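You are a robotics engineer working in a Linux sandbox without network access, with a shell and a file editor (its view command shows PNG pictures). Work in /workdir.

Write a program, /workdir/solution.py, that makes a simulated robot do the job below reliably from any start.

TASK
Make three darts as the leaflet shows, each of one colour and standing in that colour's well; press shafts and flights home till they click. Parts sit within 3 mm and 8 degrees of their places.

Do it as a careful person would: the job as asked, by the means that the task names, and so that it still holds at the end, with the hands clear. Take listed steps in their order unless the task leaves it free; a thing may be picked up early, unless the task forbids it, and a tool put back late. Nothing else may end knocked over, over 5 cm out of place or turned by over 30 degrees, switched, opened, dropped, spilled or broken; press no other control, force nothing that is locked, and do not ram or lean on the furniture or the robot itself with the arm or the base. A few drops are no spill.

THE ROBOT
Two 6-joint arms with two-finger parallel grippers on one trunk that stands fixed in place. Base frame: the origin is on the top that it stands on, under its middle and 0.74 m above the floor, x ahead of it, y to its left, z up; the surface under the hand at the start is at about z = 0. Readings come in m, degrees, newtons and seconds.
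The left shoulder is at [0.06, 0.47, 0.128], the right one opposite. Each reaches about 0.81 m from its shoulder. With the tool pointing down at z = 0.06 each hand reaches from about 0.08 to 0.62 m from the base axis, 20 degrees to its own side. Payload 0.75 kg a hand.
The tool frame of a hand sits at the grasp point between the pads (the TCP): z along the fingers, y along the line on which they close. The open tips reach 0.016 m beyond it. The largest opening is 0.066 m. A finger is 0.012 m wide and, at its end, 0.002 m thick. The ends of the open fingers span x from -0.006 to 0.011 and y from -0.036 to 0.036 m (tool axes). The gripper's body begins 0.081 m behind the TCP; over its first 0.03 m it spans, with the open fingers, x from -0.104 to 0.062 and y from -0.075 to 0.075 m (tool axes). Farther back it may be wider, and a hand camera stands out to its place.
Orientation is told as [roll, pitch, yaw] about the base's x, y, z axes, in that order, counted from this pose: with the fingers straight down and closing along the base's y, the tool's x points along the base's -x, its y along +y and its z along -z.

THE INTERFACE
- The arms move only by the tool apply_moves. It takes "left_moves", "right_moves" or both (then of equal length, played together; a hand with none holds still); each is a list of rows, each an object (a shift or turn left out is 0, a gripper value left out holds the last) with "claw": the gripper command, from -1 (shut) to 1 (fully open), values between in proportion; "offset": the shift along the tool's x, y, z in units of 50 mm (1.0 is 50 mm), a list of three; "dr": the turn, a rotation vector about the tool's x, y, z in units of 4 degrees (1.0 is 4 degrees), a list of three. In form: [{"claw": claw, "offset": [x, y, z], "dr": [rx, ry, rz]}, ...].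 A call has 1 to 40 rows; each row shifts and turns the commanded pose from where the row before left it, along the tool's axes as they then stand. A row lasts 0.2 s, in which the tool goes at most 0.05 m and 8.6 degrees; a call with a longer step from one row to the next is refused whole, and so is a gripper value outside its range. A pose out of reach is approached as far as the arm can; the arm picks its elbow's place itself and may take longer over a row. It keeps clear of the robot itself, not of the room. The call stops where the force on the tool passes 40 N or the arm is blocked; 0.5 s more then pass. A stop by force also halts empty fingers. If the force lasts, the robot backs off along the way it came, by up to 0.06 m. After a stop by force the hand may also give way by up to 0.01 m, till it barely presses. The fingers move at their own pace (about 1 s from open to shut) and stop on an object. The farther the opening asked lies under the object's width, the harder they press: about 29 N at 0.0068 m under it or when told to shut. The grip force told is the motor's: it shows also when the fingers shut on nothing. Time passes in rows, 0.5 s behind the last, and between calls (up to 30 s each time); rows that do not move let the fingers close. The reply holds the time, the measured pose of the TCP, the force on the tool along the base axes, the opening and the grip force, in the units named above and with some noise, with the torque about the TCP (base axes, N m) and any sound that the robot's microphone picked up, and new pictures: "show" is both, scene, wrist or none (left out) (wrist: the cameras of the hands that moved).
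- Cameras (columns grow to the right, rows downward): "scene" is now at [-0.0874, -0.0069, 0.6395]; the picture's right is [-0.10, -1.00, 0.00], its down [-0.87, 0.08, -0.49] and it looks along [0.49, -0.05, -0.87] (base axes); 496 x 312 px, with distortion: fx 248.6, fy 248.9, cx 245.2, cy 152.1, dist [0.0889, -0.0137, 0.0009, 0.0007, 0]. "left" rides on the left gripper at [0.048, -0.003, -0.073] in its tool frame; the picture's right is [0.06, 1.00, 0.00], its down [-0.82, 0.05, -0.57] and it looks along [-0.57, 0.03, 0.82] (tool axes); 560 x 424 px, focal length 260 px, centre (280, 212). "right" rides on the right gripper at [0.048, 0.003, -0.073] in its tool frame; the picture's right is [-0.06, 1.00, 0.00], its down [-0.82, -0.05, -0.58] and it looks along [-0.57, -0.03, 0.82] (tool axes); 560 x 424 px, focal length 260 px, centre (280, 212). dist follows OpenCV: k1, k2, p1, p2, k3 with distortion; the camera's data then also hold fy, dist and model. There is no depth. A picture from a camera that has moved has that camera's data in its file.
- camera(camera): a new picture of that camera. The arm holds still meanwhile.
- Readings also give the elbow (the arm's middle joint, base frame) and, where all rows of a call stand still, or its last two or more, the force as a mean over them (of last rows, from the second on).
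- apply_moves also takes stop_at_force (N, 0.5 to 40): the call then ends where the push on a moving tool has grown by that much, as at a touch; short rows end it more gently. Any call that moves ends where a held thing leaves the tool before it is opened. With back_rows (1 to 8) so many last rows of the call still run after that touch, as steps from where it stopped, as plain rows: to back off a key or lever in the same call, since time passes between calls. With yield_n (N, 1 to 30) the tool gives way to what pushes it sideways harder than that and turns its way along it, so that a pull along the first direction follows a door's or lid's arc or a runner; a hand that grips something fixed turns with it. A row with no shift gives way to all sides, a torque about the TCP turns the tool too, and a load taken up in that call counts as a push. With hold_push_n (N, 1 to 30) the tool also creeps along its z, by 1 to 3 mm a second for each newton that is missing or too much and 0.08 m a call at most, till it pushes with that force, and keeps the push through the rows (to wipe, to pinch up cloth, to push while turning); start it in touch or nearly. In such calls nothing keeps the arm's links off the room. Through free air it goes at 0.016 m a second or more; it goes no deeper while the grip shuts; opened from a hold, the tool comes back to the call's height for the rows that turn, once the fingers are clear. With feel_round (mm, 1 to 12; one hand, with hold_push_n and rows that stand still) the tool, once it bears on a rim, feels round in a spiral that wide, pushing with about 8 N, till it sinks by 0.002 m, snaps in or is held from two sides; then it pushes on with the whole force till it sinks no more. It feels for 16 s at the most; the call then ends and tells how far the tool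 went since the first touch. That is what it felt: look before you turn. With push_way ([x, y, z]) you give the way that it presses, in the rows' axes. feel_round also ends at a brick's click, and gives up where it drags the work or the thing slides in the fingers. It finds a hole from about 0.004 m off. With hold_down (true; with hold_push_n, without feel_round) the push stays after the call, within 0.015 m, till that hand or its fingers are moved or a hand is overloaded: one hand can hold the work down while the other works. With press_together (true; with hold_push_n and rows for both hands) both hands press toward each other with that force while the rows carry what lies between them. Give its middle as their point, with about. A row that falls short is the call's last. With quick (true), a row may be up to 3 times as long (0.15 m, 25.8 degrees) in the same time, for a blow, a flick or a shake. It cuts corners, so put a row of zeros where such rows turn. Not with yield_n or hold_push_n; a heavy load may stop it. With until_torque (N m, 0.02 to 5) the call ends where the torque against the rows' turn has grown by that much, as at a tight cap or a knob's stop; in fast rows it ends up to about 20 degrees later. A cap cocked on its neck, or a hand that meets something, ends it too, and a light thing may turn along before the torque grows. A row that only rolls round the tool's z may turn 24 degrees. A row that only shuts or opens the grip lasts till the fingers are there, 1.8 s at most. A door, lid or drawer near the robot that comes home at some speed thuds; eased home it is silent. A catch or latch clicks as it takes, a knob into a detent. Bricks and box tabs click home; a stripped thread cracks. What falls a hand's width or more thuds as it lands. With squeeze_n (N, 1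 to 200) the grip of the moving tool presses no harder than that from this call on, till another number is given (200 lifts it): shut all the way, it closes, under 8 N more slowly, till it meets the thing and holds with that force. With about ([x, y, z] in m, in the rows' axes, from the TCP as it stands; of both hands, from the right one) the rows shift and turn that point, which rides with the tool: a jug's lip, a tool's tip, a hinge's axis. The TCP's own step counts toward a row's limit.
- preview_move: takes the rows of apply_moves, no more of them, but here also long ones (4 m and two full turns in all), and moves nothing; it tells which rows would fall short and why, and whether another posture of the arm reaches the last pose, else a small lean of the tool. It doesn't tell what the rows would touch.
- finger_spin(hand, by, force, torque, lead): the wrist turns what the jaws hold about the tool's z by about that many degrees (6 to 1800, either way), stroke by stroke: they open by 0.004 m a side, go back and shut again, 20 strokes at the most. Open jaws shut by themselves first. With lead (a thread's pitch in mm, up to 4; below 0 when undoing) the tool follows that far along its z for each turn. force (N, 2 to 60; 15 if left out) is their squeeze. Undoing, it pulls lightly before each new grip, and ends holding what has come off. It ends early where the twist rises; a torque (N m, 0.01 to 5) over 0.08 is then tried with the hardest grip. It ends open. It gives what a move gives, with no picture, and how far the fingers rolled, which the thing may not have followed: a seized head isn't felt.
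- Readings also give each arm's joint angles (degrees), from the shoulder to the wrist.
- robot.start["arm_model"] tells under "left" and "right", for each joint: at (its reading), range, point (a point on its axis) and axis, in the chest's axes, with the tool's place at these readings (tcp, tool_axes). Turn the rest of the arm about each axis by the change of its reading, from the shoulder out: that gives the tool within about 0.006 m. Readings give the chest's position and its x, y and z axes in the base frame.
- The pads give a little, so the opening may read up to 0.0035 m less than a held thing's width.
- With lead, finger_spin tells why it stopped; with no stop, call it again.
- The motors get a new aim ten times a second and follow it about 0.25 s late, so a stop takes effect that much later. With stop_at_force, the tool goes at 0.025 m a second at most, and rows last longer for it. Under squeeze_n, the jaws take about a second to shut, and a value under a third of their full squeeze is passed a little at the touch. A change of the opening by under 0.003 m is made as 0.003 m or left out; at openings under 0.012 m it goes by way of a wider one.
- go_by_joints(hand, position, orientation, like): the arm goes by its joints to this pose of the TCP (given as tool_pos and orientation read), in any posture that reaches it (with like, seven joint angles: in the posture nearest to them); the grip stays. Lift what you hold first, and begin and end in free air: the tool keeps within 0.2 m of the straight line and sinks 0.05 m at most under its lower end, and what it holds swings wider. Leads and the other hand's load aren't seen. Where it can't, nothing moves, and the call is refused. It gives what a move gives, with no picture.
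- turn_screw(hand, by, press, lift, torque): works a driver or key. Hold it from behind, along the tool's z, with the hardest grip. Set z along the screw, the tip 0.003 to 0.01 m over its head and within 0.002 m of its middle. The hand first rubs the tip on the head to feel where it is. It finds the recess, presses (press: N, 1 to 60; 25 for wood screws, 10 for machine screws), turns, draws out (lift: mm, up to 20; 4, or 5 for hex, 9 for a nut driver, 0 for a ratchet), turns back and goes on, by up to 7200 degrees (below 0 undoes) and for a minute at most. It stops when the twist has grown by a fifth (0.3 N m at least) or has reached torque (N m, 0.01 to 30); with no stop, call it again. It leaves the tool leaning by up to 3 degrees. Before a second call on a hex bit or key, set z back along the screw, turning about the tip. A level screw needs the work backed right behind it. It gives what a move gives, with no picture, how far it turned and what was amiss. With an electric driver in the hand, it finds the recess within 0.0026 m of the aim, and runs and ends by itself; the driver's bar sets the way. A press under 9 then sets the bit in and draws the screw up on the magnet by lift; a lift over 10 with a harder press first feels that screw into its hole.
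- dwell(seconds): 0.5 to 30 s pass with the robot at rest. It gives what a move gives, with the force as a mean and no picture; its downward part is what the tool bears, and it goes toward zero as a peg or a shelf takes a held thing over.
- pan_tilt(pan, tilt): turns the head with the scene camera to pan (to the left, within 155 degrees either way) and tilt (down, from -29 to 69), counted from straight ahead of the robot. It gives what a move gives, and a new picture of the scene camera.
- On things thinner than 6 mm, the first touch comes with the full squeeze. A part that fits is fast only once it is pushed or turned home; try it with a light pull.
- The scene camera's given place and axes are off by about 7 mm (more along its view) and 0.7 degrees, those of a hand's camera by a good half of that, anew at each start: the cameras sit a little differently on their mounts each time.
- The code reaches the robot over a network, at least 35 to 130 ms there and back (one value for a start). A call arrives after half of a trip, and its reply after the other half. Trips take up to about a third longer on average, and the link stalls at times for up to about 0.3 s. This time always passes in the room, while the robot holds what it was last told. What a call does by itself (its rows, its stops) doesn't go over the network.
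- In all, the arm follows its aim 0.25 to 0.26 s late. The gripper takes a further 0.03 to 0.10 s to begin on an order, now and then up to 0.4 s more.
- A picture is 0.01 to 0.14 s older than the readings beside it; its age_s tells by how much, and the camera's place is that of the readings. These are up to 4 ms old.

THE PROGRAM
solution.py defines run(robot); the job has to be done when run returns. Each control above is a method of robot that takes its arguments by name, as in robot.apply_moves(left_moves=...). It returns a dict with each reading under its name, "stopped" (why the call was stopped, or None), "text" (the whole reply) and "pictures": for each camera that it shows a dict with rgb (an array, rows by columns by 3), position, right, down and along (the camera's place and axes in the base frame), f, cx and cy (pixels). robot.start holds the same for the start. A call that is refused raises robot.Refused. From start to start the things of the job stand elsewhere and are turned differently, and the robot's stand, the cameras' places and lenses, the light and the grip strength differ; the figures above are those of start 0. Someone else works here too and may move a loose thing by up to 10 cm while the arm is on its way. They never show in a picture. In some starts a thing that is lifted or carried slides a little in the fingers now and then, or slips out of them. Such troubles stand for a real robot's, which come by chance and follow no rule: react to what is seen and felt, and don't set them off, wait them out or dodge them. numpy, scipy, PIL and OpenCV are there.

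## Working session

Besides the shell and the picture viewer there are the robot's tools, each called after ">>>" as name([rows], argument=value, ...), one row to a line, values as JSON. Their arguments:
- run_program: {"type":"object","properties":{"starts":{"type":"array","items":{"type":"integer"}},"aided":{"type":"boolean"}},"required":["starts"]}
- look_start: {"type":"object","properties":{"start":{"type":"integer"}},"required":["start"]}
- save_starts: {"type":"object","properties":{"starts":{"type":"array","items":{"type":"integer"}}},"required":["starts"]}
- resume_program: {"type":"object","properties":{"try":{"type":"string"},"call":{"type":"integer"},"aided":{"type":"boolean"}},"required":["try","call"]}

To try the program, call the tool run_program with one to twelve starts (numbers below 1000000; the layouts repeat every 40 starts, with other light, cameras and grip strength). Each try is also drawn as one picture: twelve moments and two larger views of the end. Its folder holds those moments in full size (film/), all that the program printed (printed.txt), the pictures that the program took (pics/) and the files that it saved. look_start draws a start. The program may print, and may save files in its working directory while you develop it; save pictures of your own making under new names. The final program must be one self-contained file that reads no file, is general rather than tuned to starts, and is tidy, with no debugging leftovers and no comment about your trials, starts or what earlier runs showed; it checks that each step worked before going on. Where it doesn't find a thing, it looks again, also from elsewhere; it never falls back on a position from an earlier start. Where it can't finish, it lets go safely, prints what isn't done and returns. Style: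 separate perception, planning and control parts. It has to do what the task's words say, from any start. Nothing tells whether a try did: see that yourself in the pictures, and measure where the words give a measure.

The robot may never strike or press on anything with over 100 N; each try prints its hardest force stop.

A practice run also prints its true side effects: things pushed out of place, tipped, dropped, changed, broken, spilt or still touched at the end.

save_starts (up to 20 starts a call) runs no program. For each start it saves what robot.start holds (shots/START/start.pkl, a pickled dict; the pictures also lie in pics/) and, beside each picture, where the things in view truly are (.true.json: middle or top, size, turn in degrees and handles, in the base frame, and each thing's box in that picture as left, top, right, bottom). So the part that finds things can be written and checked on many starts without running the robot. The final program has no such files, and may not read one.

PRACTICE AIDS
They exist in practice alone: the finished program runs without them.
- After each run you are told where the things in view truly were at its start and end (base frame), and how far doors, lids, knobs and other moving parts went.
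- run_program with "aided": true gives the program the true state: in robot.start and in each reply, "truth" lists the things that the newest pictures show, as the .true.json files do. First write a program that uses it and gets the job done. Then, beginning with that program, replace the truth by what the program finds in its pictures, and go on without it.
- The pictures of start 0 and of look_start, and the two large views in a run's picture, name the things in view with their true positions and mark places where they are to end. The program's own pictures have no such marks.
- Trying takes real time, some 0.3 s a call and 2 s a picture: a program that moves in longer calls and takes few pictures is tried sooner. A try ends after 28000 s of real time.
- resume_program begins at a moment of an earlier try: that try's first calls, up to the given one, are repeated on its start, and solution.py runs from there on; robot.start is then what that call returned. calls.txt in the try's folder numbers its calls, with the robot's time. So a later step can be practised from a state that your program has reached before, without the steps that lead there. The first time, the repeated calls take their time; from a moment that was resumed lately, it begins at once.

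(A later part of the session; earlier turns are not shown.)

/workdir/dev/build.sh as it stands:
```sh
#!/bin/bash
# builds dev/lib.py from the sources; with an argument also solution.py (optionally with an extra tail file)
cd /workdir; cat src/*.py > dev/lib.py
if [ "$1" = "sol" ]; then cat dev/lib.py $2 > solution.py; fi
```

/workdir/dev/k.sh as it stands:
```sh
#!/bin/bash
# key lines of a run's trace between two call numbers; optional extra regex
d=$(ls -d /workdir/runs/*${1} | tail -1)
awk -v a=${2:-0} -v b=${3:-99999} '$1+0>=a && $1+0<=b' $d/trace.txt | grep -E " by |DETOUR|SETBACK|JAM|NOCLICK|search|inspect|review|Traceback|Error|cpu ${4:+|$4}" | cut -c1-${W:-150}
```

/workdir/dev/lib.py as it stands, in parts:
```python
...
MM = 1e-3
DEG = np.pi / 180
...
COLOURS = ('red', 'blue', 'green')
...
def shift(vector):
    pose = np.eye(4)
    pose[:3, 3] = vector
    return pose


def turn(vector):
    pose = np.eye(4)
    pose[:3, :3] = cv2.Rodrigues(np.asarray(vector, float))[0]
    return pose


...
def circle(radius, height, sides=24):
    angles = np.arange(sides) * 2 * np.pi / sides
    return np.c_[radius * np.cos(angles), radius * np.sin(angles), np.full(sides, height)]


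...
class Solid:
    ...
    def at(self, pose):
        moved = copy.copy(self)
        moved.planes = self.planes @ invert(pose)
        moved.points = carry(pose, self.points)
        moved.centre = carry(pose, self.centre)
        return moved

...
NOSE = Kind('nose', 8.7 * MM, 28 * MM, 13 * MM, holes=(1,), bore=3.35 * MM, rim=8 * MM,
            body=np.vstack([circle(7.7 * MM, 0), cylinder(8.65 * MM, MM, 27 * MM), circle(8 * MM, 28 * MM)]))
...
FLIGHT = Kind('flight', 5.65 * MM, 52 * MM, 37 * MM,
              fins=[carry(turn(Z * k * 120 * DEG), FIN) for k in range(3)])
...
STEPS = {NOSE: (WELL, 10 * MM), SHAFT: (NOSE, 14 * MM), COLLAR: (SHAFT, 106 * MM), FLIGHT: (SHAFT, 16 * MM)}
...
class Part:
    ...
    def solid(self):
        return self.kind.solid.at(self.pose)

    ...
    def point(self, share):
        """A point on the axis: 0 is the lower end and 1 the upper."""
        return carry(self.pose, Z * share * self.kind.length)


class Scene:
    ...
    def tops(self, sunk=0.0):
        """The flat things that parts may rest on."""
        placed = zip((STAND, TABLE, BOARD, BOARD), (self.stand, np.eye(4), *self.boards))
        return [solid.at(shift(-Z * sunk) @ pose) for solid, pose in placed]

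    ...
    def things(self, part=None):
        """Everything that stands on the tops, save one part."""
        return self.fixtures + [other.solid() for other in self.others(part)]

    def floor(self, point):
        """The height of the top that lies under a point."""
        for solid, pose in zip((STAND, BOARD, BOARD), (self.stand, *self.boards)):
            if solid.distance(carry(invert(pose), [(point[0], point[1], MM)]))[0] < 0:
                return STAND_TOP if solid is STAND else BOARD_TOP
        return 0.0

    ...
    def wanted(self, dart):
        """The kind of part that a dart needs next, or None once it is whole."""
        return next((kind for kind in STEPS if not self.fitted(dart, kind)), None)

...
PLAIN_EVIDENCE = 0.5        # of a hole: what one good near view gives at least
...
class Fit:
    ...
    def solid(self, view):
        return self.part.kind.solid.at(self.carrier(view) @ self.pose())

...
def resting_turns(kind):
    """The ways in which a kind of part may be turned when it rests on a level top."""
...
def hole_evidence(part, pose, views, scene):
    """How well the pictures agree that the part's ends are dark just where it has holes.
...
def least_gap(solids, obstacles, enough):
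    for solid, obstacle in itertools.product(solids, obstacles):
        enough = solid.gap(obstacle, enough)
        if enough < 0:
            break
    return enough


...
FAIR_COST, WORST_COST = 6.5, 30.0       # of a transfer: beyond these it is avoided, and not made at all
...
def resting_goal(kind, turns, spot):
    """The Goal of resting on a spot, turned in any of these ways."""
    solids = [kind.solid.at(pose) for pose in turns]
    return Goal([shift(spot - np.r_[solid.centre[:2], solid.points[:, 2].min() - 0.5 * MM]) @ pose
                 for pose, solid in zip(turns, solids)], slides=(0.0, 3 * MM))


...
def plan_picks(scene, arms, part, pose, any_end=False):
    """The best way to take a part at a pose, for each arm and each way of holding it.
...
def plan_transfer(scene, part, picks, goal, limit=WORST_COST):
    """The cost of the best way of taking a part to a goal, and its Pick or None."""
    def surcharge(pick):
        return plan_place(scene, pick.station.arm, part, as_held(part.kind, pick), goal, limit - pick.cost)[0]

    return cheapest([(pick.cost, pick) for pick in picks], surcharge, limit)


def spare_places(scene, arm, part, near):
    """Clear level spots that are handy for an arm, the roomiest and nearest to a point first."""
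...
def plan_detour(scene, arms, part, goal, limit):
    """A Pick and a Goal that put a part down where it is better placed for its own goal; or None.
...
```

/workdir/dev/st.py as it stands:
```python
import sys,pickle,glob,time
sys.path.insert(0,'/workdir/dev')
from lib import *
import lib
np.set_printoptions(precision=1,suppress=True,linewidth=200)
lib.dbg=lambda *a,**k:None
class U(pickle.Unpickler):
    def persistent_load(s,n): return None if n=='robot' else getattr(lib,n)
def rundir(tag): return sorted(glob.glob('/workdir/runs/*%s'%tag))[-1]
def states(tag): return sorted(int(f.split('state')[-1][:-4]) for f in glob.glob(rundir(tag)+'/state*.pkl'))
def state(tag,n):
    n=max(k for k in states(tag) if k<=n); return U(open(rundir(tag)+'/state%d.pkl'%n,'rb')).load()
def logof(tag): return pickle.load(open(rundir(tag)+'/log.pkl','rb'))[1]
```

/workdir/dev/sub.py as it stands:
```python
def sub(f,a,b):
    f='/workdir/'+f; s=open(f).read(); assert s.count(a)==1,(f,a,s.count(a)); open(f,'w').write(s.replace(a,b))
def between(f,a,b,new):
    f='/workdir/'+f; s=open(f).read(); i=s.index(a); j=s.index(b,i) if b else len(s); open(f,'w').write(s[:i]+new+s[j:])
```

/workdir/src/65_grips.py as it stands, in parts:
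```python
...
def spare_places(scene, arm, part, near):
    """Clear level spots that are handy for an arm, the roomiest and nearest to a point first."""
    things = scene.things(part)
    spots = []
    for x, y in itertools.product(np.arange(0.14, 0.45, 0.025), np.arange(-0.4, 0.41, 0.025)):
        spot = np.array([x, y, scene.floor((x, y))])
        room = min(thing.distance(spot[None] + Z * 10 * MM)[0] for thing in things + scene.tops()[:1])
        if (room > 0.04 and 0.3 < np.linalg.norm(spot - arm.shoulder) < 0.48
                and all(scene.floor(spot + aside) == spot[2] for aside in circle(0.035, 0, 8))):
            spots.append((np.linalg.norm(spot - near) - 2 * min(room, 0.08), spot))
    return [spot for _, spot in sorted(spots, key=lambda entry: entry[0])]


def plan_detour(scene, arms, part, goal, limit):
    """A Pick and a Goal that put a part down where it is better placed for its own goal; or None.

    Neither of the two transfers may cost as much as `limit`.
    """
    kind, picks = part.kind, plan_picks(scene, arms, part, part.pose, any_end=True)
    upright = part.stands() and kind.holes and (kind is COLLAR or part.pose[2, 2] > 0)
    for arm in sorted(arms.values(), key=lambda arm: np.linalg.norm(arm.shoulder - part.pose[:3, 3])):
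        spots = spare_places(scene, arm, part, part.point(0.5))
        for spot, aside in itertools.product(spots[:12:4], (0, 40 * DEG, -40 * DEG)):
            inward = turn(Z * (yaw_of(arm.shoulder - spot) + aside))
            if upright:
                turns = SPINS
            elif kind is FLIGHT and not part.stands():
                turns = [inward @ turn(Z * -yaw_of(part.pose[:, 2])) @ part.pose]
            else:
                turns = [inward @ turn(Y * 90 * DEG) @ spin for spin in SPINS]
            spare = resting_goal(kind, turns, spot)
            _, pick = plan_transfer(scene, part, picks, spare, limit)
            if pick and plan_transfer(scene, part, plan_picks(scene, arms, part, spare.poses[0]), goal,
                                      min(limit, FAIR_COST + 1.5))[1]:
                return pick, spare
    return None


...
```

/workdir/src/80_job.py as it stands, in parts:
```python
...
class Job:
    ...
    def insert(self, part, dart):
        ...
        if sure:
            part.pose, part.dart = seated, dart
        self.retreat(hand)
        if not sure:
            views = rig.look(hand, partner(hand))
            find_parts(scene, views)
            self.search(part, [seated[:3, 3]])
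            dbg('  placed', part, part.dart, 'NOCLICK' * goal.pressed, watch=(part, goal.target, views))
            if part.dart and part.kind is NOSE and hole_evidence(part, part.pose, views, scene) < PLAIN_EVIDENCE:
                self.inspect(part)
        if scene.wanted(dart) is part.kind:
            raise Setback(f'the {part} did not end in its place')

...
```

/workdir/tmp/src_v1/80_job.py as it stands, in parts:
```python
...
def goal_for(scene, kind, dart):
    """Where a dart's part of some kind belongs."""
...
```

View /workdir/tmp/a.png

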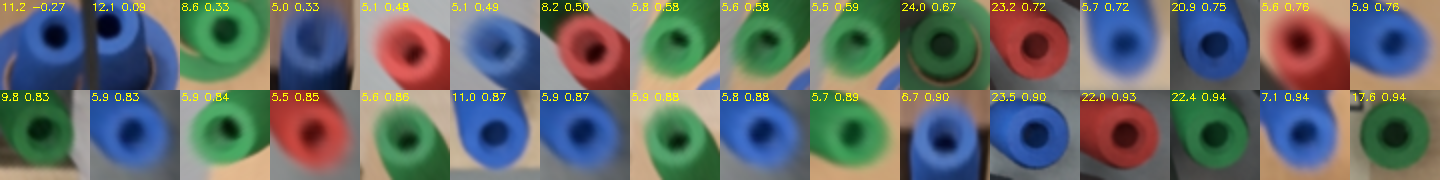

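```bash
cd /workdir && cat > tmp/e.py <<'EOF'
from sub import *
J='src/80_job.py'
sub(J, """            if part.dart and part.kind is NOSE and hole_evidence(part, part.pose, views, scene) < PLAIN_EVIDENCE:
""", """            if part.kind is NOSE and part.pose is not None and not (
                    part.dart and hole_evidence(part, part.pose, views, scene) > PLAIN_EVIDENCE):
""")
EOF
dev/py tmp/e.py && dev/build.sh && cd dev && cat > tcover.py <<'EOF'
from st import *
import time
kinds=sys.argv[1].split(','); N=int(sys.argv[2]); seed=int(sys.argv[3]) if len(sys.argv)>3 else 0
rng=np.random.default_rng(seed)
tags=['031_start13','031_start9','031_start12','031_start3']
J={}
for tag in tags:
    for n in states(tag):
        s=state(tag,n)
        if len(s)>1: continue
        job=s[0]; w=[job.scene.wanted(d) for d in COLOURS]
        for kind in STEPS:
            if w[1] is kind and w[0] is kind and w[2] is not kind and not any(p.hand for p in job.scene.parts): J.setdefault((tag,kind.name),job)
def attempt(job,part,kind):
    scene=job.scene; goal=goal_for(scene,'blue'); log=[]
    for left in (2,1,0):
        cost,pick=plan_transfer(scene,part,plan_picks(scene,job.arms,part,part.pose),goal)
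        detour=left and cost>FAIR_COST and plan_detour(scene,job.arms,part,goal,min(cost-1.5,WORST_COST))
        if detour: log.append('D%.0f'%detour[0].cost); part.pose=detour[1].poses[0]
        elif pick: return cost,log
        else: return np.inf,log
for name in kinds:
    kind=getattr(lib,name.upper()); res=[]; t0=time.time()
    while len(res)<N:
        job=J[tags[rng.integers(len(tags))],name]; scene=job.scene
        for a in job.arms.values(): a.barred=[]
        part=[p for p in scene.parts if p.kind is kind and not p.dart and p.colour in ('blue','brass')][0]
        xy=np.array([rng.uniform(0.13,0.52),rng.uniform(-0.53,0.5),0]); xy[2]=scene.floor(xy)
        turns=resting_turns(kind); standing=kind.holes and rng.random()<0.3
        if kind is FLIGHT: t=turn(Z*rng.uniform(0,6.3))@turn(Y*85*DEG)@turn(Z*60*DEG)
        else: t=turns[-1-rng.integers(2 if kind is NOSE else 1)] if standing else turn(Z*rng.uniform(0,6.3))@turn(Y*90*DEG)
        pose=shift(-Z*0.5*MM)@resting_goal(kind,[t],xy).poses[0]; sol=kind.solid.at(pose)
        if xy[2]>0.02 or least_gap([sol],scene.things(part),0.012)<0.01 or len({scene.floor(p) for p in sol.points})>1: continue
        keep=part.pose; part.pose=pose; t1=time.time()
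        cost,log=attempt(job,part,kind); part.pose=keep
        res.append(cost)
        if cost>12 or (log and float(log[0][1:])>12): print(name,'at',xy/MM,'axis',pose[:3,2],'cost %.0f'%cost,log,'%.0fs'%(time.time()-t1),'near: stand %.0f things %.0f'%(least_gap([sol],scene.tops()[:1],.2)/MM,least_gap([sol],scene.things(part),.2)/MM),flush=True)
    res=np.array(res); print(name,'fail',np.isinf(res).sum(),'of',N,'%.0fs'%(time.time()-t0),flush=True)
EOF
export OMP_NUM_THREADS=1; (timeout 560 ./py tcover.py flight,shaft 70 > ../tmp/c1.txt 2>&1 &) ; timeout 560 ./py tcover.py nose,collar 80 > ../tmp/c2.txt 2>&1; sleep 15; cat ../tmp/c1.txt ../tmp/c2.txt
```

```text
Traceback (most recent call last):
  File "/workdir/dev/tcover.py", line 25, in <module>
    job=J[tags[rng.integers(len(tags))],name]; scene=job.scene
        ~^^^^^^^^^^^^^^^^^^^^^^^^^^^^^^^^^^^^
KeyError: ('031_start12', 'flight')
nose fail 0 of 80 96s
collar fail 0 of 80 136s
```

```bash
cd /workdir/dev; sed -i "s/'031_start12','031_start3'/'031_start10','031_start3'/" tcover.py; export OMP_NUM_THREADS=1; (timeout 560 ./py tcover.py flight 130 > ../tmp/c1.txt 2>&1 &) ; timeout 560 ./py tcover.py shaft 130 > ../tmp/c2.txt 2>&1; sleep 20; cat ../tmp/c1.txt ../tmp/c2.txt
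```

```text
flight fail 0 of 130 100s
shaft at [131.1 353.1   0. ] axis [1.  0.2 0. ] cost inf [] 1s near: stand 200 things 18
shaft at [ 272.4 -449.     0. ] axis [-0.6 -0.8  0. ] cost 23 [] 3s near: stand 200 things 50
shaft at [158.2 -15.    0. ] axis [-0. -1.  0.] cost inf [] 0s near: stand 58 things 92
shaft at [ 173.9 -110.8    0. ] axis [1. 0. 0.] cost inf [] 1s near: stand 1 things 32
shaft at [158.8 -39.5   0. ] axis [-0.9  0.4  0. ] cost inf [] 2s near: stand 24 things 38
shaft at [134.7 204.4   0. ] axis [-0.2 -1.   0. ] cost inf [] 2s near: stand 131 things 86
shaft at [ 368.4 -454.1    0. ] axis [0. 1. 0.] cost 13 [] 3s near: stand 200 things 45
shaft at [358.1 -39.1   0. ] axis [-0.  1.  0.] cost inf [] 2s near: stand 17 things 26
shaft at [137.   67.4   0. ] axis [0.4 0.9 0. ] cost inf [] 0s near: stand 59 things 51
shaft at [ 204.8 -460.6    0. ] axis [ 0.2 -1.   0. ] cost inf [] 0s near: stand 200 things 33
shaft at [471.3 440.    0. ] axis [-0.1  1.   0. ] cost inf [] 2s near: stand 200 things 58
shaft at [163.1  69.4   0. ] axis [-0.1 -1.   0. ] cost inf [] 2s near: stand 87 things 32
shaft at [ 253.3 -142.     0. ] axis [-1.  0.  0.] cost 13 [] 2s near: stand 13 things 47
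shaft at [ 389.7 -303.2    8.5] axis [-0.9 -0.5  0. ] cost 21 [] 2s near: stand 134 things 15
shaft at [135.7 209.8   0. ] axis [-0.8  0.6  0. ] cost inf [] 2s near: stand 84 things 85
shaft at [130.1 121.1   0. ] axis [-0.3  0.9  0. ] cost inf [] 0s near: stand 64 things 97
shaft at [ 326.9 -442.1    0. ] axis [-1.   0.3  0. ] cost 13 [] 2s near: stand 200 things 69
shaft at [130.1 -33.    0. ] axis [-0.8 -0.6  0. ] cost inf [] 0s near: stand 39 things 54
shaft at [210.6 465.5   0. ] axis [-0.6  0.8  0. ] cost inf [] 0s near: stand 200 things 12
shaft at [ 421.8 -478.2    0. ] axis [-0.1  1.   0. ] cost 13 [] 3s near: stand 200 things 69
shaft at [ 460.4 -528.     0. ] axis [ 0.8 -0.6  0. ] cost 13 [] 3s near: stand 200 things 112
shaft at [ 262.6 -516.4    0. ] axis [ 0.9 -0.4  0. ] cost 13 [] 2s near: stand 200 things 36
shaft at [ 197.8 -129.7    0. ] axis [-0.4 -0.9  0. ] cost inf [] 1s near: stand 6 things 42
shaft at [430.8 498.    0. ] axis [0.9 0.5 0. ] cost inf [] 2s near: stand 200 things 75
shaft at [ 403.4 -418.8    0. ] axis [1.  0.3 0. ] cost 16 [] 3s near: stand 200 things 62
shaft at [219.2 357.1   0. ] axis [1.  0.1 0. ] cost inf [] 0s near: stand 200 things 35
shaft at [208.5 469.    0. ] axis [-0.3  1.   0. ] cost inf [] 0s near: stand 200 things 29
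shaft at [ 437.1 -457.6    0. ] axis [-0.4  0.9  0. ] cost 13 [] 3s near: stand 200 things 53
shaft at [ 176.4 -141.8    0. ] axis [-1.  -0.1  0. ] cost inf [] 2s near: stand 15 things 44
shaft at [ 138.4 -300.7    0. ] axis [0.3 1.  0. ] cost 13 [] 2s near: stand 132 things 15
shaft at [448.5 -42.2   0. ] axis [-0.1 -1.   0. ] cost inf [] 0s near: stand 120 things 11
shaft at [ 320.8 -413.1    0. ] axis [1.  0.2 0. ] cost inf [] 3s near: stand 200 things 47
shaft at [143.1  13.7   0. ] axis [0. 1. 0.] cost inf [] 0s near: stand 86 things 85
shaft fail 22 of 130 313s
```

```bash
cd /workdir && cat > tmp/e.py <<'EOF'
from sub import *
G='src/65_grips.py'
sub(G, """            if pick and plan_transfer(scene, part, plan_picks(scene, arms, part, spare.poses[0]), goal,
                                      min(limit, FAIR_COST + 1.5))[1]:
                return pick, spare
    return None
""", """            if pick:
                cost, _ = plan_transfer(scene, part, plan_picks(scene, arms, part, spare.poses[0]), goal, least)
                if cost < least:
                    least, best = cost, (pick, spare)
                if cost < FAIR_COST + 1.5:
                    return best
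    return best
""")
sub(G, """    for arm in sorted(arms.values(), key=lambda arm: np.linalg.norm(arm.shoulder - part.pose[:3, 3])):
""", """    least, best = limit, None
    for arm in sorted(arms.values(), key=lambda arm: np.linalg.norm(arm.shoulder - part.pose[:3, 3])):
""")
sub(G, """    things = scene.things(part)
    spots = []
    for x, y in itertools.product(np.arange(0.14, 0.45, 0.025), np.arange(-0.4, 0.41, 0.025)):""", """    things, half, spots = scene.things(part), part.kind.length / 2, []
    for x, y in itertools.product(np.arange(0.135 + half, 0.45, 0.025), np.arange(-0.4, 0.41, 0.025)):""")
sub(G, "for aside in circle(0.035, 0, 8))):", "for aside in circle(max(0.035, half + 0.012), 0, 16))):")
EOF
dev/py tmp/e.py && dev/build.sh && cd dev; export OMP_NUM_THREADS=1; (timeout 560 ./py tcover.py flight,nose,collar 60 1 > ../tmp/c1.txt 2>&1 &) ; timeout 560 ./py tcover.py shaft 100 > ../tmp/c2.txt 2>&1; cat ../tmp/c1.txt ../tmp/c2.txt | cut -c1-110
```

```text
flight fail 0 of 60 51s
nose fail 0 of 60 67s
shaft at [131.1 353.1   0. ] axis [1.  0.2 0. ] cost inf [] 1s near: stand 200 things 18
shaft at [ 272.4 -449.     0. ] axis [-0.6 -0.8  0. ] cost 23 [] 1s near: stand 200 things 50
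shaft at [158.2 -15.    0. ] axis [-0. -1.  0.] cost inf [] 0s near: stand 58 things 92
shaft at [ 368.4 -454.1    0. ] axis [0. 1. 0.] cost 13 [] 1s near: stand 200 things 45
shaft at [137.   67.4   0. ] axis [0.4 0.9 0. ] cost inf [] 0s near: stand 59 things 51
shaft at [ 296.4 -488.2    0. ] axis [0.3 0.9 0. ] cost 13 [] 2s near: stand 200 things 60
shaft at [ 421.8 -440.7    0. ] axis [-0.9  0.4  0. ] cost 13 ['D2'] 3s near: stand 200 things 13
shaft at [ 204.8 -460.6    0. ] axis [ 0.2 -1.   0. ] cost inf [] 0s near: stand 200 things 33
shaft at [ 233.6 -523.6    0. ] axis [-0.2 -1.   0. ] cost 17 [] 0s near: stand 200 things 17
shaft at [390.8 -87.7   0. ] axis [0.7 0.8 0. ] cost 14 [] 1s near: stand 22 things 10
shaft at [ 253.3 -142.     0. ] axis [-1.  0.  0.] cost 13 [] 0s near: stand 13 things 47
shaft at [ 389.7 -303.2    8.5] axis [-0.9 -0.5  0. ] cost 21 [] 0s near: stand 134 things 15
shaft at [130.1 121.1   0. ] axis [-0.3  0.9  0. ] cost inf [] 0s near: stand 64 things 97
shaft at [ 326.9 -442.1    0. ] axis [-1.   0.3  0. ] cost 13 [] 1s near: stand 200 things 69
shaft at [130.1 -33.    0. ] axis [-0.8 -0.6  0. ] cost inf [] 0s near: stand 39 things 54
shaft at [ 274.7 -482.6    0. ] axis [ 1.  -0.2  0. ] cost 13 [] 1s near: stand 200 things 45
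shaft at [ 323.9 -279.     8.5] axis [ 0.5 -0.9  0. ] cost 13 [] 2s near: stand 53 things 22
shaft at [210.6 465.5   0. ] axis [-0.6  0.8  0. ] cost inf [] 0s near: stand 200 things 12
shaft at [ 421.8 -478.2    0. ] axis [-0.1  1.   0. ] cost 13 [] 1s near: stand 200 things 69
shaft at [ 460.4 -528.     0. ] axis [ 0.8 -0.6  0. ] cost 13 [] 0s near: stand 200 things 112
shaft at [356.8 -93.    0. ] axis [-0.5 -0.8  0. ] cost 13 ['D2'] 3s near: stand 2 things 23
shaft at [ 262.6 -516.4    0. ] axis [ 0.9 -0.4  0. ] cost 13 [] 0s near: stand 200 things 36
shaft at [ 357.6 -423.7    0. ] axis [ 1. -0.  0.] cost 13 ['D2'] 4s near: stand 200 things 14
shaft at [ 308.8 -210.3    8.5] axis [1. 0. 0.] cost 13 ['D2'] 4s near: stand 53 things 11
shaft fail 7 of 100 164s
```

```bash
cd /workdir/dev && cat > ../tmp/m.py <<'EOF'
from st import *
for tag in ('031_start13','031_start9','031_start10','031_start3','031_start12'):
    job=state(tag,states(tag)[0])[0]; sc=job.scene
    print(tag,[(str(p.kind.name),[len(spare_places(sc,a,p,p.point(.5))) for a in job.arms.values()]) for p in sc.parts[::3] if p.pose is not None])
EOF
./py ../tmp/m.py; cd ..; dev/build.sh sol dev/tail.py
```

```text
031_start13 [('nose', [37, 22]), ('shaft', [9, 4]), ('collar', [37, 23]), ('flight', [29, 19])]
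031_start9 [('nose', [37, 15]), ('shaft', [12, 0]), ('collar', [38, 19]), ('flight', [35, 15])]
031_start10 [('nose', [29, 21]), ('shaft', [9, 5]), ('collar', [36, 23]), ('flight', [33, 16])]
031_start3 [('nose', [41, 22]), ('shaft', [9, 0]), ('collar', [36, 26]), ('flight', [28, 17])]
031_start12 [('nose', [37, 19]), ('shaft', [9, 0]), ('collar', [35, 19]), ('flight', [30, 14])]
```

```bash
cd /workdir && cat > tmp/e.py <<'EOF'
from sub import *
G='src/65_grips.py'
sub(G, "circle(max(0.035, half + 0.012), 0, 16)", "circle(max(0.035, 0.7 * half), 0, 16)")
sub(G, "if (room > 0.04 and", "if (room > max(0.04, half) and")
EOF
dev/py tmp/e.py; dev/build.sh sol dev/tail.py; cd dev; ./py ../tmp/m.py
```

```text
031_start13 [('nose', [37, 22]), ('shaft', [21, 0]), ('collar', [37, 23]), ('flight', [32, 21])]
031_start9 [('nose', [37, 15]), ('shaft', [23, 0]), ('collar', [38, 19]), ('flight', [35, 18])]
031_start10 [('nose', [29, 21]), ('shaft', [20, 1]), ('collar', [36, 23]), ('flight', [33, 17])]
031_start3 [('nose', [41, 22]), ('shaft', [16, 0]), ('collar', [36, 26]), ('flight', [31, 17])]
031_start12 [('nose', [37, 19]), ('shaft', [21, 0]), ('collar', [35, 19]), ('flight', [33, 16])]
```

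>>> run_program(starts=[11,12,14,15,16,17,18,19], aided=true)

```text
start 11: the program ran to its end; ended at 887 s after 593 calls; force stops 0; side effects: none; picture: runs/032_start11/film.png
truly, at the start (base frame, m): dart stand middle [0.253, -0.026, 0.016], turned -95.0 degrees; red dart nose middle [0.398, 0.051, 0.014], turned 85.0 degrees; blue dart nose middle [0.296, 0.113, 0.009], turned -178.0 degrees; brass collar middle [0.437, -0.359, 0.015], turned 103.0 degrees; green dart nose middle [0.195, 0.214, 0.023], turned 79.0 degrees; brass collar middle [0.296, -0.388, 0.015], turned -129.0 degrees; red dart shaft middle [0.38, 0.182, 0.071], turned -89.0 degrees; red dart flight middle [0.472, -0.313, 0.023], turned -79.0 degrees; blue dart shaft middle [0.377, 0.312, 0.071], turned -89.0 degrees; blue dart flight middle [0.159, -0.115, 0.014], turned 15.0 degrees; green dart shaft middle [0.379, 0.247, 0.071], turned -89.0 degrees; green dart flight middle [0.179, -0.38, 0.011], turned -169.0 degrees; dart leaflet middle [0.571, -0.015, 0.133], turned -89.0 degrees; shaft board middle [0.319, 0.246, 0.017], turned -89.0 degrees; flight board middle [0.331, -0.285, 0.011], turned -89.0 degrees
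truly, at the end (base frame, m): dart stand middle [0.253, -0.026, 0.016], turned -95.0 degrees; brass collar middle [0.253, -0.025, 0.056], turned 63.0 degrees; blue dart nose middle [0.253, -0.025, 0.036], turned 67.0 degrees; brass collar middle [0.246, -0.1, 0.056], turned 163.0 degrees; green dart nose middle [0.246, -0.1, 0.036], turned -104.0 degrees; brass collar middle [0.261, 0.049, 0.056], turned -40.0 degrees; red dart shaft middle [0.26, 0.049, 0.096], turned -166.0 degrees; red dart flight middle [0.264, 0.052, 0.166], turned 135.0 degrees; blue dart shaft middle [0.253, -0.025, 0.096], turned -36.0 degrees; blue dart flight middle [0.253, -0.021, 0.166], turned 179.0 degrees; green dart shaft middle [0.246, -0.1, 0.096], turned -151.0 degrees; green dart flight middle [0.244, -0.096, 0.166], turned -151.0 degrees; flight board middle [0.331, -0.285, 0.011], turned -89.0 degrees; shaft board middle [0.318, 0.246, 0.017], turned -89.0 degrees; dart leaflet middle [0.571, -0.015, 0.133], turned -89.0 degrees
All three darts are made.

start 12: the program ran to its end; ended at 1675 s after 1226 calls; force stops 0; side effects: none; picture: runs/032_start12/film.png
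truly, at the start (base frame, m): dart stand middle [0.265, -0.019, 0.016], turned -91.0 degrees; red dart nose middle [0.329, 0.44, 0.014], turned -145.0 degrees; blue dart nose middle [0.489, 0.31, 0.009], turned -76.0 degrees; brass collar middle [0.358, 0.026, 0.006], turned 115.0 degrees; green dart nose middle [0.35, -0.019, 0.014], turned -31.0 degrees; red dart shaft middle [0.38, 0.173, 0.071], turned -90.0 degrees; red dart flight middle [0.244, -0.291, 0.023], turned 49.0 degrees; blue dart shaft middle [0.38, 0.303, 0.071], turned -90.0 degrees; blue dart flight middle [0.363, -0.327, 0.023], turned 14.0 degrees; green dart shaft middle [0.38, 0.238, 0.071], turned -90.0 degrees; green dart flight middle [0.196, -0.43, 0.014], turned -96.0 degrees; shaft board middle [0.32, 0.238, 0.017], turned -90.0 degrees; flight board middle [0.32, -0.293, 0.011], turned -90.0 degrees; dart leaflet middle [0.566, -0.028, 0.133], turned -90.0 degrees
truly, at the end (base frame, m): dart stand middle [0.265, -0.019, 0.016], turned -91.0 degrees; red dart nose middle [0.267, 0.056, 0.036], turned -146.0 degrees; brass collar middle [0.232, -0.028, 0.039], turned -83.0 degrees; blue dart nose middle [0.265, -0.019, 0.036], turned 25.0 degrees; brass collar middle [0.264, -0.095, 0.056], turned 146.0 degrees; green dart nose middle [0.264, -0.095, 0.036], turned -31.0 degrees; brass collar middle [0.267, 0.056, 0.056], turned -88.0 degrees; red dart shaft middle [0.267, 0.056, 0.096], turned -60.0 degrees; red dart flight middle [0.27, 0.06, 0.166], turned 136.0 degrees; blue dart shaft middle [0.265, -0.019, 0.096], turned -57.0 degrees; blue dart flight middle [0.263, -0.015, 0.166], turned -146.0 degrees; green dart shaft middle [0.264, -0.095, 0.096], turned -148.0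 degrees; green dart flight middle [0.262, -0.091, 0.166], turned -150.0 degrees; flight board middle [0.32, -0.293, 0.011], turned -90.0 degrees; shaft board middle [0.32, 0.238, 0.017], turned -90.0 degrees; dart leaflet middle [0.566, -0.028, 0.133], turned -90.0 degrees
Setback with the green dart: the right hand finds no clear way.
Setback with the green dart: the right hand finds no clear way.
Setback with the green dart: the right hand finds no clear way.
Setback with the green dart: the right hand finds no clear way.
Setback with the green dart: the green flight is not where it was.
Setback with the green dart: the right hand finds no clear way.
Setback with the blue dart: the blue flight is not seen where it should be.
Setback with the blue dart: the blue flight is not seen where it should be.
All three darts are made.

start 14: the program ran to its end; ended at 1864 s after 1344 calls; force stops 0; side effects: none; picture: runs/032_start14/film.png
truly, at the start (base frame, m): dart stand middle [0.295, -0.028, 0.016], turned -109.0 degrees; red dart nose middle [0.17, -0.055, 0.014], turned 52.0 degrees; brass collar middle [0.232, -0.176, 0.007], turned -180.0 degrees; blue dart nose middle [0.367, 0.264, 0.023], turned 104.0 degrees; brass collar middle [0.208, -0.37, 0.015], turned -10.0 degrees; green dart nose middle [0.212, 0.226, 0.023], turned -120.0 degrees; red dart shaft middle [0.395, 0.17, 0.071], turned -89.0 degrees; red dart flight middle [0.329, -0.336, 0.023], turned 119.0 degrees; blue dart shaft middle [0.394, 0.3, 0.071], turned -89.0 degrees; blue dart flight middle [0.246, -0.426, 0.014], turned 143.0 degrees; green dart shaft middle [0.395, 0.235, 0.071], turned -89.0 degrees; green dart flight middle [0.357, -0.202, 0.023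], turned 51.0 degrees; shaft board middle [0.335, 0.234, 0.017], turned -90.0 degrees; flight board middle [0.34, -0.297, 0.011], turned -89.0 degrees; dart leaflet middle [0.584, -0.029, 0.133], turned -89.0 degrees
truly, at the end (base frame, m): dart stand middle [0.295, -0.028, 0.016], turned -109.0 degrees; red dart nose middle [0.32, 0.043, 0.036], turned -33.0 degrees; brass collar middle [0.319, 0.043, 0.056], turned -164.0 degrees; blue dart nose middle [0.295, -0.028, 0.036], turned 15.0 degrees; brass collar middle [0.296, -0.027, 0.056], turned 129.0 degrees; green dart nose middle [0.271, -0.099, 0.036], turned -46.0 degrees; brass collar middle [0.271, -0.099, 0.056], turned -80.0 degrees; red dart shaft middle [0.32, 0.043, 0.096], turned 105.0 degrees; red dart flight middle [0.323, 0.045, 0.166], turned 123.0 degrees; blue dart shaft middle [0.295, -0.028, 0.096], turned -88.0 degrees; blue dart flight middle [0.296, -0.023, 0.166], turned 168.0 degrees; green dart shaft middle [0.271, -0.099, 0.096], turned -150.0 degrees; green dart flight middle [0.162, -0.023, 0.026], turned -48.0 degrees; flight board middle [0.34, -0.297, 0.011], turned -89.0 degrees; shaft board middle [0.334, 0.235, 0.017], turned -89.0 degrees; dart leaflet middle [0.584, -0.029, 0.133], turned -89.0 degrees
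Setback with the blue dart: the brass collar is not seen in the fingers.
Setback with the green dart: the green shaft is not seen where it should be.
Setback with the green dart: the green shaft is not seen where it should be.
Setback with the green dart: the green flight is not found.
Setback with the green dart: the green flight is not where it was.
Setback with the green dart: the green flight is not found.
Setback with the green dart: the green flight is not found.
Setback with the green dart: the green flight is not found.
Setback with the green dart: the green flight is not found.
Setback with the green dart: the green flight is not found.
Setback with the green dart: the green flight is not found.
Setback with the green dart: the green flight is not found.
Setback with the green dart: the green flight is not found.
Not done: the green dart still needs its flight.

start 15: the program ran to its end; ended at 706 s after 485 calls; force stops 0; side effects: none; picture: runs/032_start15/film.png
truly, at the start (base frame, m): dart stand middle [0.25, -0.024, 0.016], turned -83.0 degrees; red dart nose middle [0.208, 0.122, 0.023], turned 105.0 degrees; brass collar middle [0.391, -0.138, 0.006], turned -71.0 degrees; blue dart nose middle [0.182, 0.285, 0.023], turned 90.0 degrees; brass collar middle [0.392, -0.328, 0.015], turned 9.0 degrees; green dart nose middle [0.127, 0.047, 0.014], turned 36.0 degrees; brass collar middle [0.131, -0.102, 0.006], turned -51.0 degrees; red dart shaft middle [0.368, 0.161, 0.071], turned -91.0 degrees; red dart flight middle [0.216, -0.427, 0.007], turned 69.0 degrees; blue dart shaft middle [0.37, 0.291, 0.071], turned -91.0 degrees; blue dart flight middle [0.359, -0.071, 0.014], turned -32.0 degrees; green dart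 shaft middle [0.369, 0.226, 0.071], turned -91.0 degrees; green dart flight middle [0.142, -0.276, 0.014], turned -2.0 degrees; shaft board middle [0.309, 0.227, 0.017], turned -91.0 degrees; dart leaflet middle [0.552, -0.042, 0.133], turned -91.0 degrees; flight board middle [0.301, -0.304, 0.011], turned -91.0 degrees
truly, at the end (base frame, m): dart stand middle [0.25, -0.024, 0.016], turned -83.0 degrees; red dart nose middle [0.242, 0.05, 0.036], turned 107.0 degrees; brass collar middle [0.25, -0.025, 0.056], turned 54.0 degrees; blue dart nose middle [0.25, -0.025, 0.036], turned -141.0 degrees; brass collar middle [0.259, -0.099, 0.056], turned 68.0 degrees; green dart nose middle [0.259, -0.099, 0.036], turned 124.0 degrees; brass collar middle [0.242, 0.05, 0.056], turned -73.0 degrees; red dart shaft middle [0.242, 0.05, 0.096], turned 5.0 degrees; red dart flight middle [0.238, 0.052, 0.166], turned -120.0 degrees; blue dart shaft middle [0.25, -0.025, 0.096], turned -29.0 degrees; blue dart flight middle [0.249, -0.021, 0.166], turned -165.0 degrees; green dart shaft middle [0.259, -0.099, 0.096], turned -30.0 degrees; green dart flight middle [0.259, -0.095, 0.166], turned 179.0 degrees; flight board middle [0.301, -0.303, 0.011], turned -91.0 degrees; shaft board middle [0.308, 0.228, 0.017], turned -91.0 degrees; dart leaflet middle [0.552, -0.042, 0.133], turned -91.0 degrees
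All three darts are made.

start 16: the program ran to its end; ended at 878 s after 592 calls; force stops 0; side effects: none; picture: runs/032_start16/film.png
truly, at the start (base frame, m): dart stand middle [0.27, -0.028, 0.016], turned -90.0 degrees; red dart nose middle [0.324, 0.312, 0.023], turned -130.0 degrees; brass collar middle [0.187, -0.275, 0.015], turned -105.0 degrees; blue dart nose middle [0.338, 0.152, 0.023], turned -170.0 degrees; brass collar middle [0.348, -0.353, 0.015], turned -147.0 degrees; green dart nose middle [0.355, 0.084, 0.014], turned 178.0 degrees; brass collar middle [0.545, -0.447, 0.006], turned -43.0 degrees; red dart shaft middle [0.366, 0.183, 0.071], turned -92.0 degrees; red dart flight middle [0.399, -0.203, 0.023], turned 121.0 degrees; blue dart shaft middle [0.37, 0.313, 0.071], turned -92.0 degrees; blue dart flight middle [0.363, -0.125, 0.014], turned 180.0 degrees; green dart shaft middle [0.368, 0.248, 0.071], turned -92.0 degrees; green dart flight middle [0.168, 0.018, 0.014], turned 134.0 degrees; shaft board middle [0.308, 0.25, 0.017], turned -92.0 degrees; flight board middle [0.291, -0.281, 0.011], turned -92.0 degrees; dart leaflet middle [0.546, -0.024, 0.133], turned -92.0 degrees
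truly, at the end (base frame, m): dart stand middle [0.27, -0.028, 0.016], turned -90.0 degrees; red dart nose middle [0.27, 0.047, 0.036], turned 37.0 degrees; brass collar middle [0.27, 0.047, 0.056], turned 180.0 degrees; blue dart nose middle [0.271, -0.027, 0.036], turned 56.0 degrees; brass collar middle [0.271, -0.027, 0.056], turned 37.0 degrees; green dart nose middle [0.27, -0.103, 0.036], turned -63.0 degrees; brass collar middle [0.27, -0.103, 0.056], turned 32.0 degrees; red dart shaft middle [0.27, 0.047, 0.096], turned -44.0 degrees; red dart flight middle [0.274, 0.048, 0.166], turned 112.0 degrees; blue dart shaft middle [0.271, -0.027, 0.096], turned 166.0 degrees; blue dart flight middle [0.271, -0.032, 0.166], turned 7.0 degrees; green dart shaft middle [0.27, -0.103, 0.096], turned -14.0 degrees; green dart flight middle [0.275, -0.104, 0.166], turned 85.0 degrees; shaft board middle [0.307, 0.25, 0.017], turned -92.0 degrees; flight board middle [0.29, -0.281, 0.011], turned -92.0 degrees; dart leaflet middle [0.546, -0.024, 0.133], turned -92.0 degrees
Setback with the green dart: the left hand finds no clear way.
All three darts are made.

start 17: the program ran to its end; ended at 1264 s after 815 calls; force stops 0; side effects: none; picture: runs/032_start17/film.png
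truly, at the start (base frame, m): dart stand middle [0.244, -0.035, 0.016], turned -98.0 degrees; red dart nose middle [0.385, 0.113, 0.023], turned 137.0 degrees; brass collar middle [0.41, -0.293, 0.015], turned -165.0 degrees; blue dart nose middle [0.147, 0.226, 0.009], turned -90.0 degrees; brass collar middle [0.296, -0.21, 0.015], turned 46.0 degrees; green dart nose middle [0.225, 0.299, 0.023], turned -117.0 degrees; brass collar middle [0.235, -0.27, 0.015], turned 26.0 degrees; red dart shaft middle [0.382, 0.15, 0.071], turned -90.0 degrees; red dart flight middle [0.489, -0.387, 0.007], turned 144.0 degrees; blue dart shaft middle [0.383, 0.28, 0.071], turned -90.0 degrees; blue dart flight middle [0.343, -0.142, 0.014], turned 41.0 degrees; green dart shaft middle [0.383, 0.215, 0.071], turned -90.0 degrees; green dart flight middle [0.271, -0.27, 0.023], turned 94.0 degrees; shaft board middle [0.322, 0.216, 0.017], turned -90.0 degrees; flight board middle [0.319, -0.316, 0.011], turned -90.0 degrees; dart leaflet middle [0.567, -0.052, 0.133], turned -90.0 degrees
truly, at the end (base frame, m): dart stand middle [0.244, -0.035, 0.016], turned -98.0 degrees; red dart nose middle [0.255, 0.039, 0.036], turned -163.0 degrees; brass collar middle [0.232, -0.11, 0.056], turned 77.0 degrees; blue dart nose middle [0.244, -0.036, 0.036], turned 26.0 degrees; brass collar middle [0.245, -0.035, 0.056], turned 31.0 degrees; green dart nose middle [0.233, -0.11, 0.036], turned -66.0 degrees; brass collar middle [0.255, 0.039, 0.056], turned 109.0 degrees; red dart shaft middle [0.255, 0.039, 0.096], turned -24.0 degrees; red dart flight middle [0.252, 0.042, 0.166], turned -136.0 degrees; blue dart shaft middle [0.244, -0.036, 0.096], turned 5.0 degrees; blue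 dart flight middle [0.245, -0.031, 0.166], turned 169.0 degrees; green dart shaft middle [0.233, -0.11, 0.096], turned -29.0 degrees; green dart flight middle [0.237, -0.108, 0.166], turned 121.0 degrees; flight board middle [0.32, -0.316, 0.011], turned -90.0 degrees; shaft board middle [0.322, 0.216, 0.017], turned -90.0 degrees; dart leaflet middle [0.567, -0.052, 0.133], turned -90.0 degrees
Setback with the red dart: the brass collar cannot be put in place as it is held.
Setback with the green dart: the green flight is not where it was.
All three darts are made.

start 18: the program ran to its end; ended at 851 s after 598 calls; force stops 0; side effects: none; picture: runs/032_start18/film.png
truly, at the start (base frame, m): dart stand middle [0.27, -0.028, 0.016], turned -90.0 degrees; red dart nose middle [0.419, 0.123, 0.009], turned -176.0 degrees; brass collar middle [0.378, -0.253, 0.015], turned -103.0 degrees; blue dart nose middle [0.178, 0.004, 0.014], turned -153.0 degrees; brass collar middle [0.133, -0.18, 0.006], turned 25.0 degrees; green dart nose middle [0.352, 0.068, 0.014], turned -23.0 degrees; brass collar middle [0.472, -0.472, 0.006], turned 51.0 degrees; red dart shaft middle [0.357, 0.189, 0.071], turned -87.0 degrees; red dart flight middle [0.445, -0.34, 0.023], turned -16.0 degrees; blue dart shaft middle [0.349, 0.318, 0.071], turned -87.0 degrees; blue dart flight middle [0.354, -0.11, 0.014], turned 53.0 degrees; green dart shaft middle [0.353, 0.253, 0.071], turned -87.0 degrees; green dart flight middle [0.367, -0.318, 0.023], turned -35.0 degrees; dart leaflet middle [0.554, -0.001, 0.133], turned -87.0 degrees; flight board middle [0.324, -0.28, 0.011], turned -87.0 degrees; shaft board middle [0.293, 0.25, 0.017], turned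 -87.0 degrees
truly, at the end (base frame, m): dart stand middle [0.27, -0.028, 0.016], turned -90.0 degrees; red dart nose middle [0.27, 0.047, 0.036], turned 2.0 degrees; brass collar middle [0.27, -0.028, 0.056], turned -43.0 degrees; blue dart nose middle [0.27, -0.028, 0.036], turned -151.0 degrees; brass collar middle [0.27, 0.047, 0.056], turned -87.0 degrees; green dart nose middle [0.27, -0.103, 0.036], turned 110.0 degrees; brass collar middle [0.27, -0.103, 0.056], turned 96.0 degrees; red dart shaft middle [0.27, 0.047, 0.096], turned -60.0 degrees; red dart flight middle [0.272, 0.051, 0.166], turned 152.0 degrees; blue dart shaft middle [0.27, -0.028, 0.096], turned -150.0 degrees; blue dart flight middle [0.273, -0.025, 0.166], turned 134.0 degrees; green dart shaft middle [0.27, -0.103, 0.096], turned -15.0 degrees; green dart flight middle [0.271, -0.099, 0.166], turned 164.0 degrees; shaft board middle [0.293, 0.25, 0.017], turned -87.0 degrees; flight board middle [0.324, -0.28, 0.011], turned -87.0 degrees; dart leaflet middle [0.554, -0.001, 0.133], turned -87.0 degrees
All three darts are made.

start 19: the program ran to its end; ended at 782 s after 530 calls; force stops 0; side effects: none; picture: runs/032_start19/film.png
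truly, at the start (base frame, m): dart stand middle [0.261, -0.022, 0.016], turned -95.0 degrees; red dart nose middle [0.304, 0.195, 0.023], turned 178.0 degrees; brass collar middle [0.429, -0.331, 0.015], turned 122.0 degrees; blue dart nose middle [0.162, 0.146, 0.009], turned 86.0 degrees; brass collar middle [0.395, -0.107, 0.006], turned -12.0 degrees; green dart nose middle [0.349, 0.367, 0.014], turned -142.0 degrees; brass collar middle [0.369, -0.054, 0.006], turned -28.0 degrees; red dart shaft middle [0.392, 0.171, 0.071], turned -90.0 degrees; red dart flight middle [0.443, -0.243, 0.023], turned -23.0 degrees; blue dart shaft middle [0.392, 0.301, 0.071], turned -90.0 degrees; blue dart flight middle [0.235, -0.227, 0.023], turned -74.0 degrees; green dart shaft middle [0.392, 0.236, 0.071], turned -90.0 degrees; green dart flight middle [0.165, -0.183, 0.007], turned 149.0 degrees; shaft board middle [0.332, 0.236, 0.017], turned -90.0 degrees; flight board middle [0.331, -0.295, 0.011], turned -90.0 degrees; dart leaflet middle [0.578, -0.031, 0.133], turned -90.0 degrees
truly, at the end (base frame, m): dart stand middle [0.261, -0.022, 0.016], turned -95.0 degrees; red dart nose middle [0.267, 0.053, 0.036], turned 178.0 degrees; brass collar middle [0.254, -0.096, 0.056], turned 165.0 degrees; blue dart nose middle [0.26, -0.021, 0.036], turned 35.0 degrees; brass collar middle [0.267, 0.053, 0.056], turned -74.0 degrees; green dart nose middle [0.254, -0.097, 0.036], turned -134.0 degrees; brass collar middle [0.26, -0.021, 0.056], turned -113.0 degrees; red dart shaft middle [0.267, 0.053, 0.096], turned -29.0 degrees; red dart flight middle [0.269, 0.057, 0.166], turned 153.0 degrees; blue dart shaft middle [0.26, -0.021, 0.096], turned -89.0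 degrees; blue dart flight middle [0.264, -0.019, 0.166], turned 120.0 degrees; green dart shaft middle [0.254, -0.097, 0.096], turned -101.0 degrees; green dart flight middle [0.258, -0.094, 0.166], turned 123.0 degrees; flight board middle [0.331, -0.294, 0.011], turned -90.0 degrees; shaft board middle [0.33, 0.236, 0.017], turned -90.0 degrees; dart leaflet middle [0.578, -0.031, 0.133], turned -90.0 degrees
All three darts are made.
```

```bash
cd /workdir; W=140 dev/k.sh 032_start12 | grep -v "search" | sed -n 8,40p; awk '/brass collar by/{c++} c==2' runs/032_start12/trace.txt | grep -v -E "settle|saved|held first|purchase|support" | cut -c1-160 | head -48
```

```text
 186 272.3 green shaft by left cost 0.8 tilt 24.00
 233 344.5 blue shaft by left cost 0.4 tilt 12.00
 265 385.8 red shaft by left cost 0.3 tilt 0.00
 303 439.7 brass collar by right cost 1.6 tilt 44.00
 338 498.7 brass collar by right cost 2.2 tilt 0.00
 382 570.0 brass collar by right cost 2.4 tilt 24.00
 416 617.9 green flight DETOUR inf 5.98 False
 419 624.1 SETBACK green flight the right hand finds no clear way
 421 625.8 green flight DETOUR inf 6.17 False
 424 627.5 SETBACK green flight the right hand finds no clear way
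 542 760.7 green flight DETOUR inf 8.40 False
 545 775.1 SETBACK green flight the right hand finds no clear way
 547 776.8 green flight DETOUR inf 6.39 False
 550 779.4 SETBACK green flight the right hand finds no clear way
 669 913.4 green flight DETOUR inf 8.32 False
 676 932.7 SETBACK green flight the green flight is not where it was
 682 938.4 green flight DETOUR inf 4.90 False
 685 941.5 SETBACK green flight the right hand finds no clear way
 861 1140.2 green flight DETOUR inf 8.37 False
 880 1178.2 green flight by right cost 6.1 tilt 76.00
 910 1221.2 blue flight by right cost 2.2 tilt 34.00
 941 1274.9 SETBACK blue flight the blue flight is not seen where it should be
 956 1295.3 SETBACK blue flight the blue flight is not seen where it should be
1027 1379.3 blue flight DETOUR 16.53 3.07 False
1046 1411.9 blue flight DETOUR 9.53 0.43 False
1071 1445.9 blue flight by right cost 4.7 tilt 44.00
1118 1517.8 red flight by right cost 4.2 tilt 34.00
1158 1577.7   JAM red flight
1188 1618.9   JAM red flight
cpu 161 s, clock 1675
 338 498.7 brass collar by right cost 2.2 tilt 0.00
 339 498.7   travel right 1 [ -4.1 -10.  134.8   2.1  53.9 -13. ] 22.00
 342 509.2   reach True moved 0.6 turned 0.0 [-1.8 -3.1 45. ]
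 347 516.6   reach True moved 0.2 turned 0.0 [0.1 0.1 0.4] | err [-4.5 -4.7 -1.4] t0
 350 519.0   travel left 1 [-22. -10.  94.   0.  92.   0.] 22.00
 352 522.5   travel right 1 [  65.6   27.7   55.3    1.9   95.5 -123.6] 22.00
 354 527.9   travel left 1 [-32.7  16.4 107.4 -83.9  76.8  27.6] 22.00
 356 532.8     held best 0.85 0.27 10
 356 532.8   line up [ 1.5  3.9 30.6] lean 3.0 sd [0.1 0.4] | err [ 4.6 -3.   5.6] t2 | err [ 2.5 -4.2 -1.2] t0 REL [2.2 1.2 6.8]
 362 543.3   line up [ 0.3 -1.4  6.4] lean 0.7 sd [0.1 0.4] | err [ 5.  -2.4  6.4] t1 | err [ 1.7 -3.3 -0.3] t0 REL [3.3 0.9 6.7]
 369 554.9   line up [ 0.2 -0.2  5.7] lean 0.7 sd [0.1 0.3] | err [ 5.7 -2.8  5.7] t3 | err [ 1.6 -3.8 -0.2] t1 REL [4.2 1.  5.9]
 369 554.9    in [ 0.2 -0.2  5.7] [3.0, 5.5, 13.4] 26.50 None
 370 556.6    in [0.4 0.5 4.2] [3.8, 6.8, 17.0] 25.60 None
 370 556.6    in [0.4 0.5 4.2] [3.8, 6.8, 17.0] 25.60 None
 371 557.4    in [-0.8 -1.4  2.7] [-2.4, -6.5, 12.3] 26.10 None
 372 558.2    in [-1.4 -1.5 -3. ] [-2.9, -6.1, 8.9] 25.90 None
 373 559.0    in [-0.5 -1.2 -7.4] [1.5, 3.5, 14.3] 25.70 None
 373 559.0   EASED brass collar
 373 559.0    in [-0.5 -1.2 -7.4] [1.5, 3.5, 14.3] 25.70 None
 374 560.6    in [ -1.   -4.6 -27.9] [-4.1, -10.0, -2.5] 25.90 None
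 376 563.3    in [ -1.1  -3.4 -46.2] [0.6, 1.2, 2.9] 4.40 None
 377 564.2    in [ -1.1  -3.9 -62.5] [0.5, 2.2, 3.2] 4.90 None
 378 565.0    in [ -1.1  -4.1 -67.9] [1.2, 1.5, 2.9] 4.00 None
 379 565.8    in [ -1.3  -4.1 -71. ] [0.7, 1.5, 2.7] 4.10 None
 379 565.8    in [ -1.3  -4.1 -71. ] [0.7, 1.5, 2.7] 4.10 None
```

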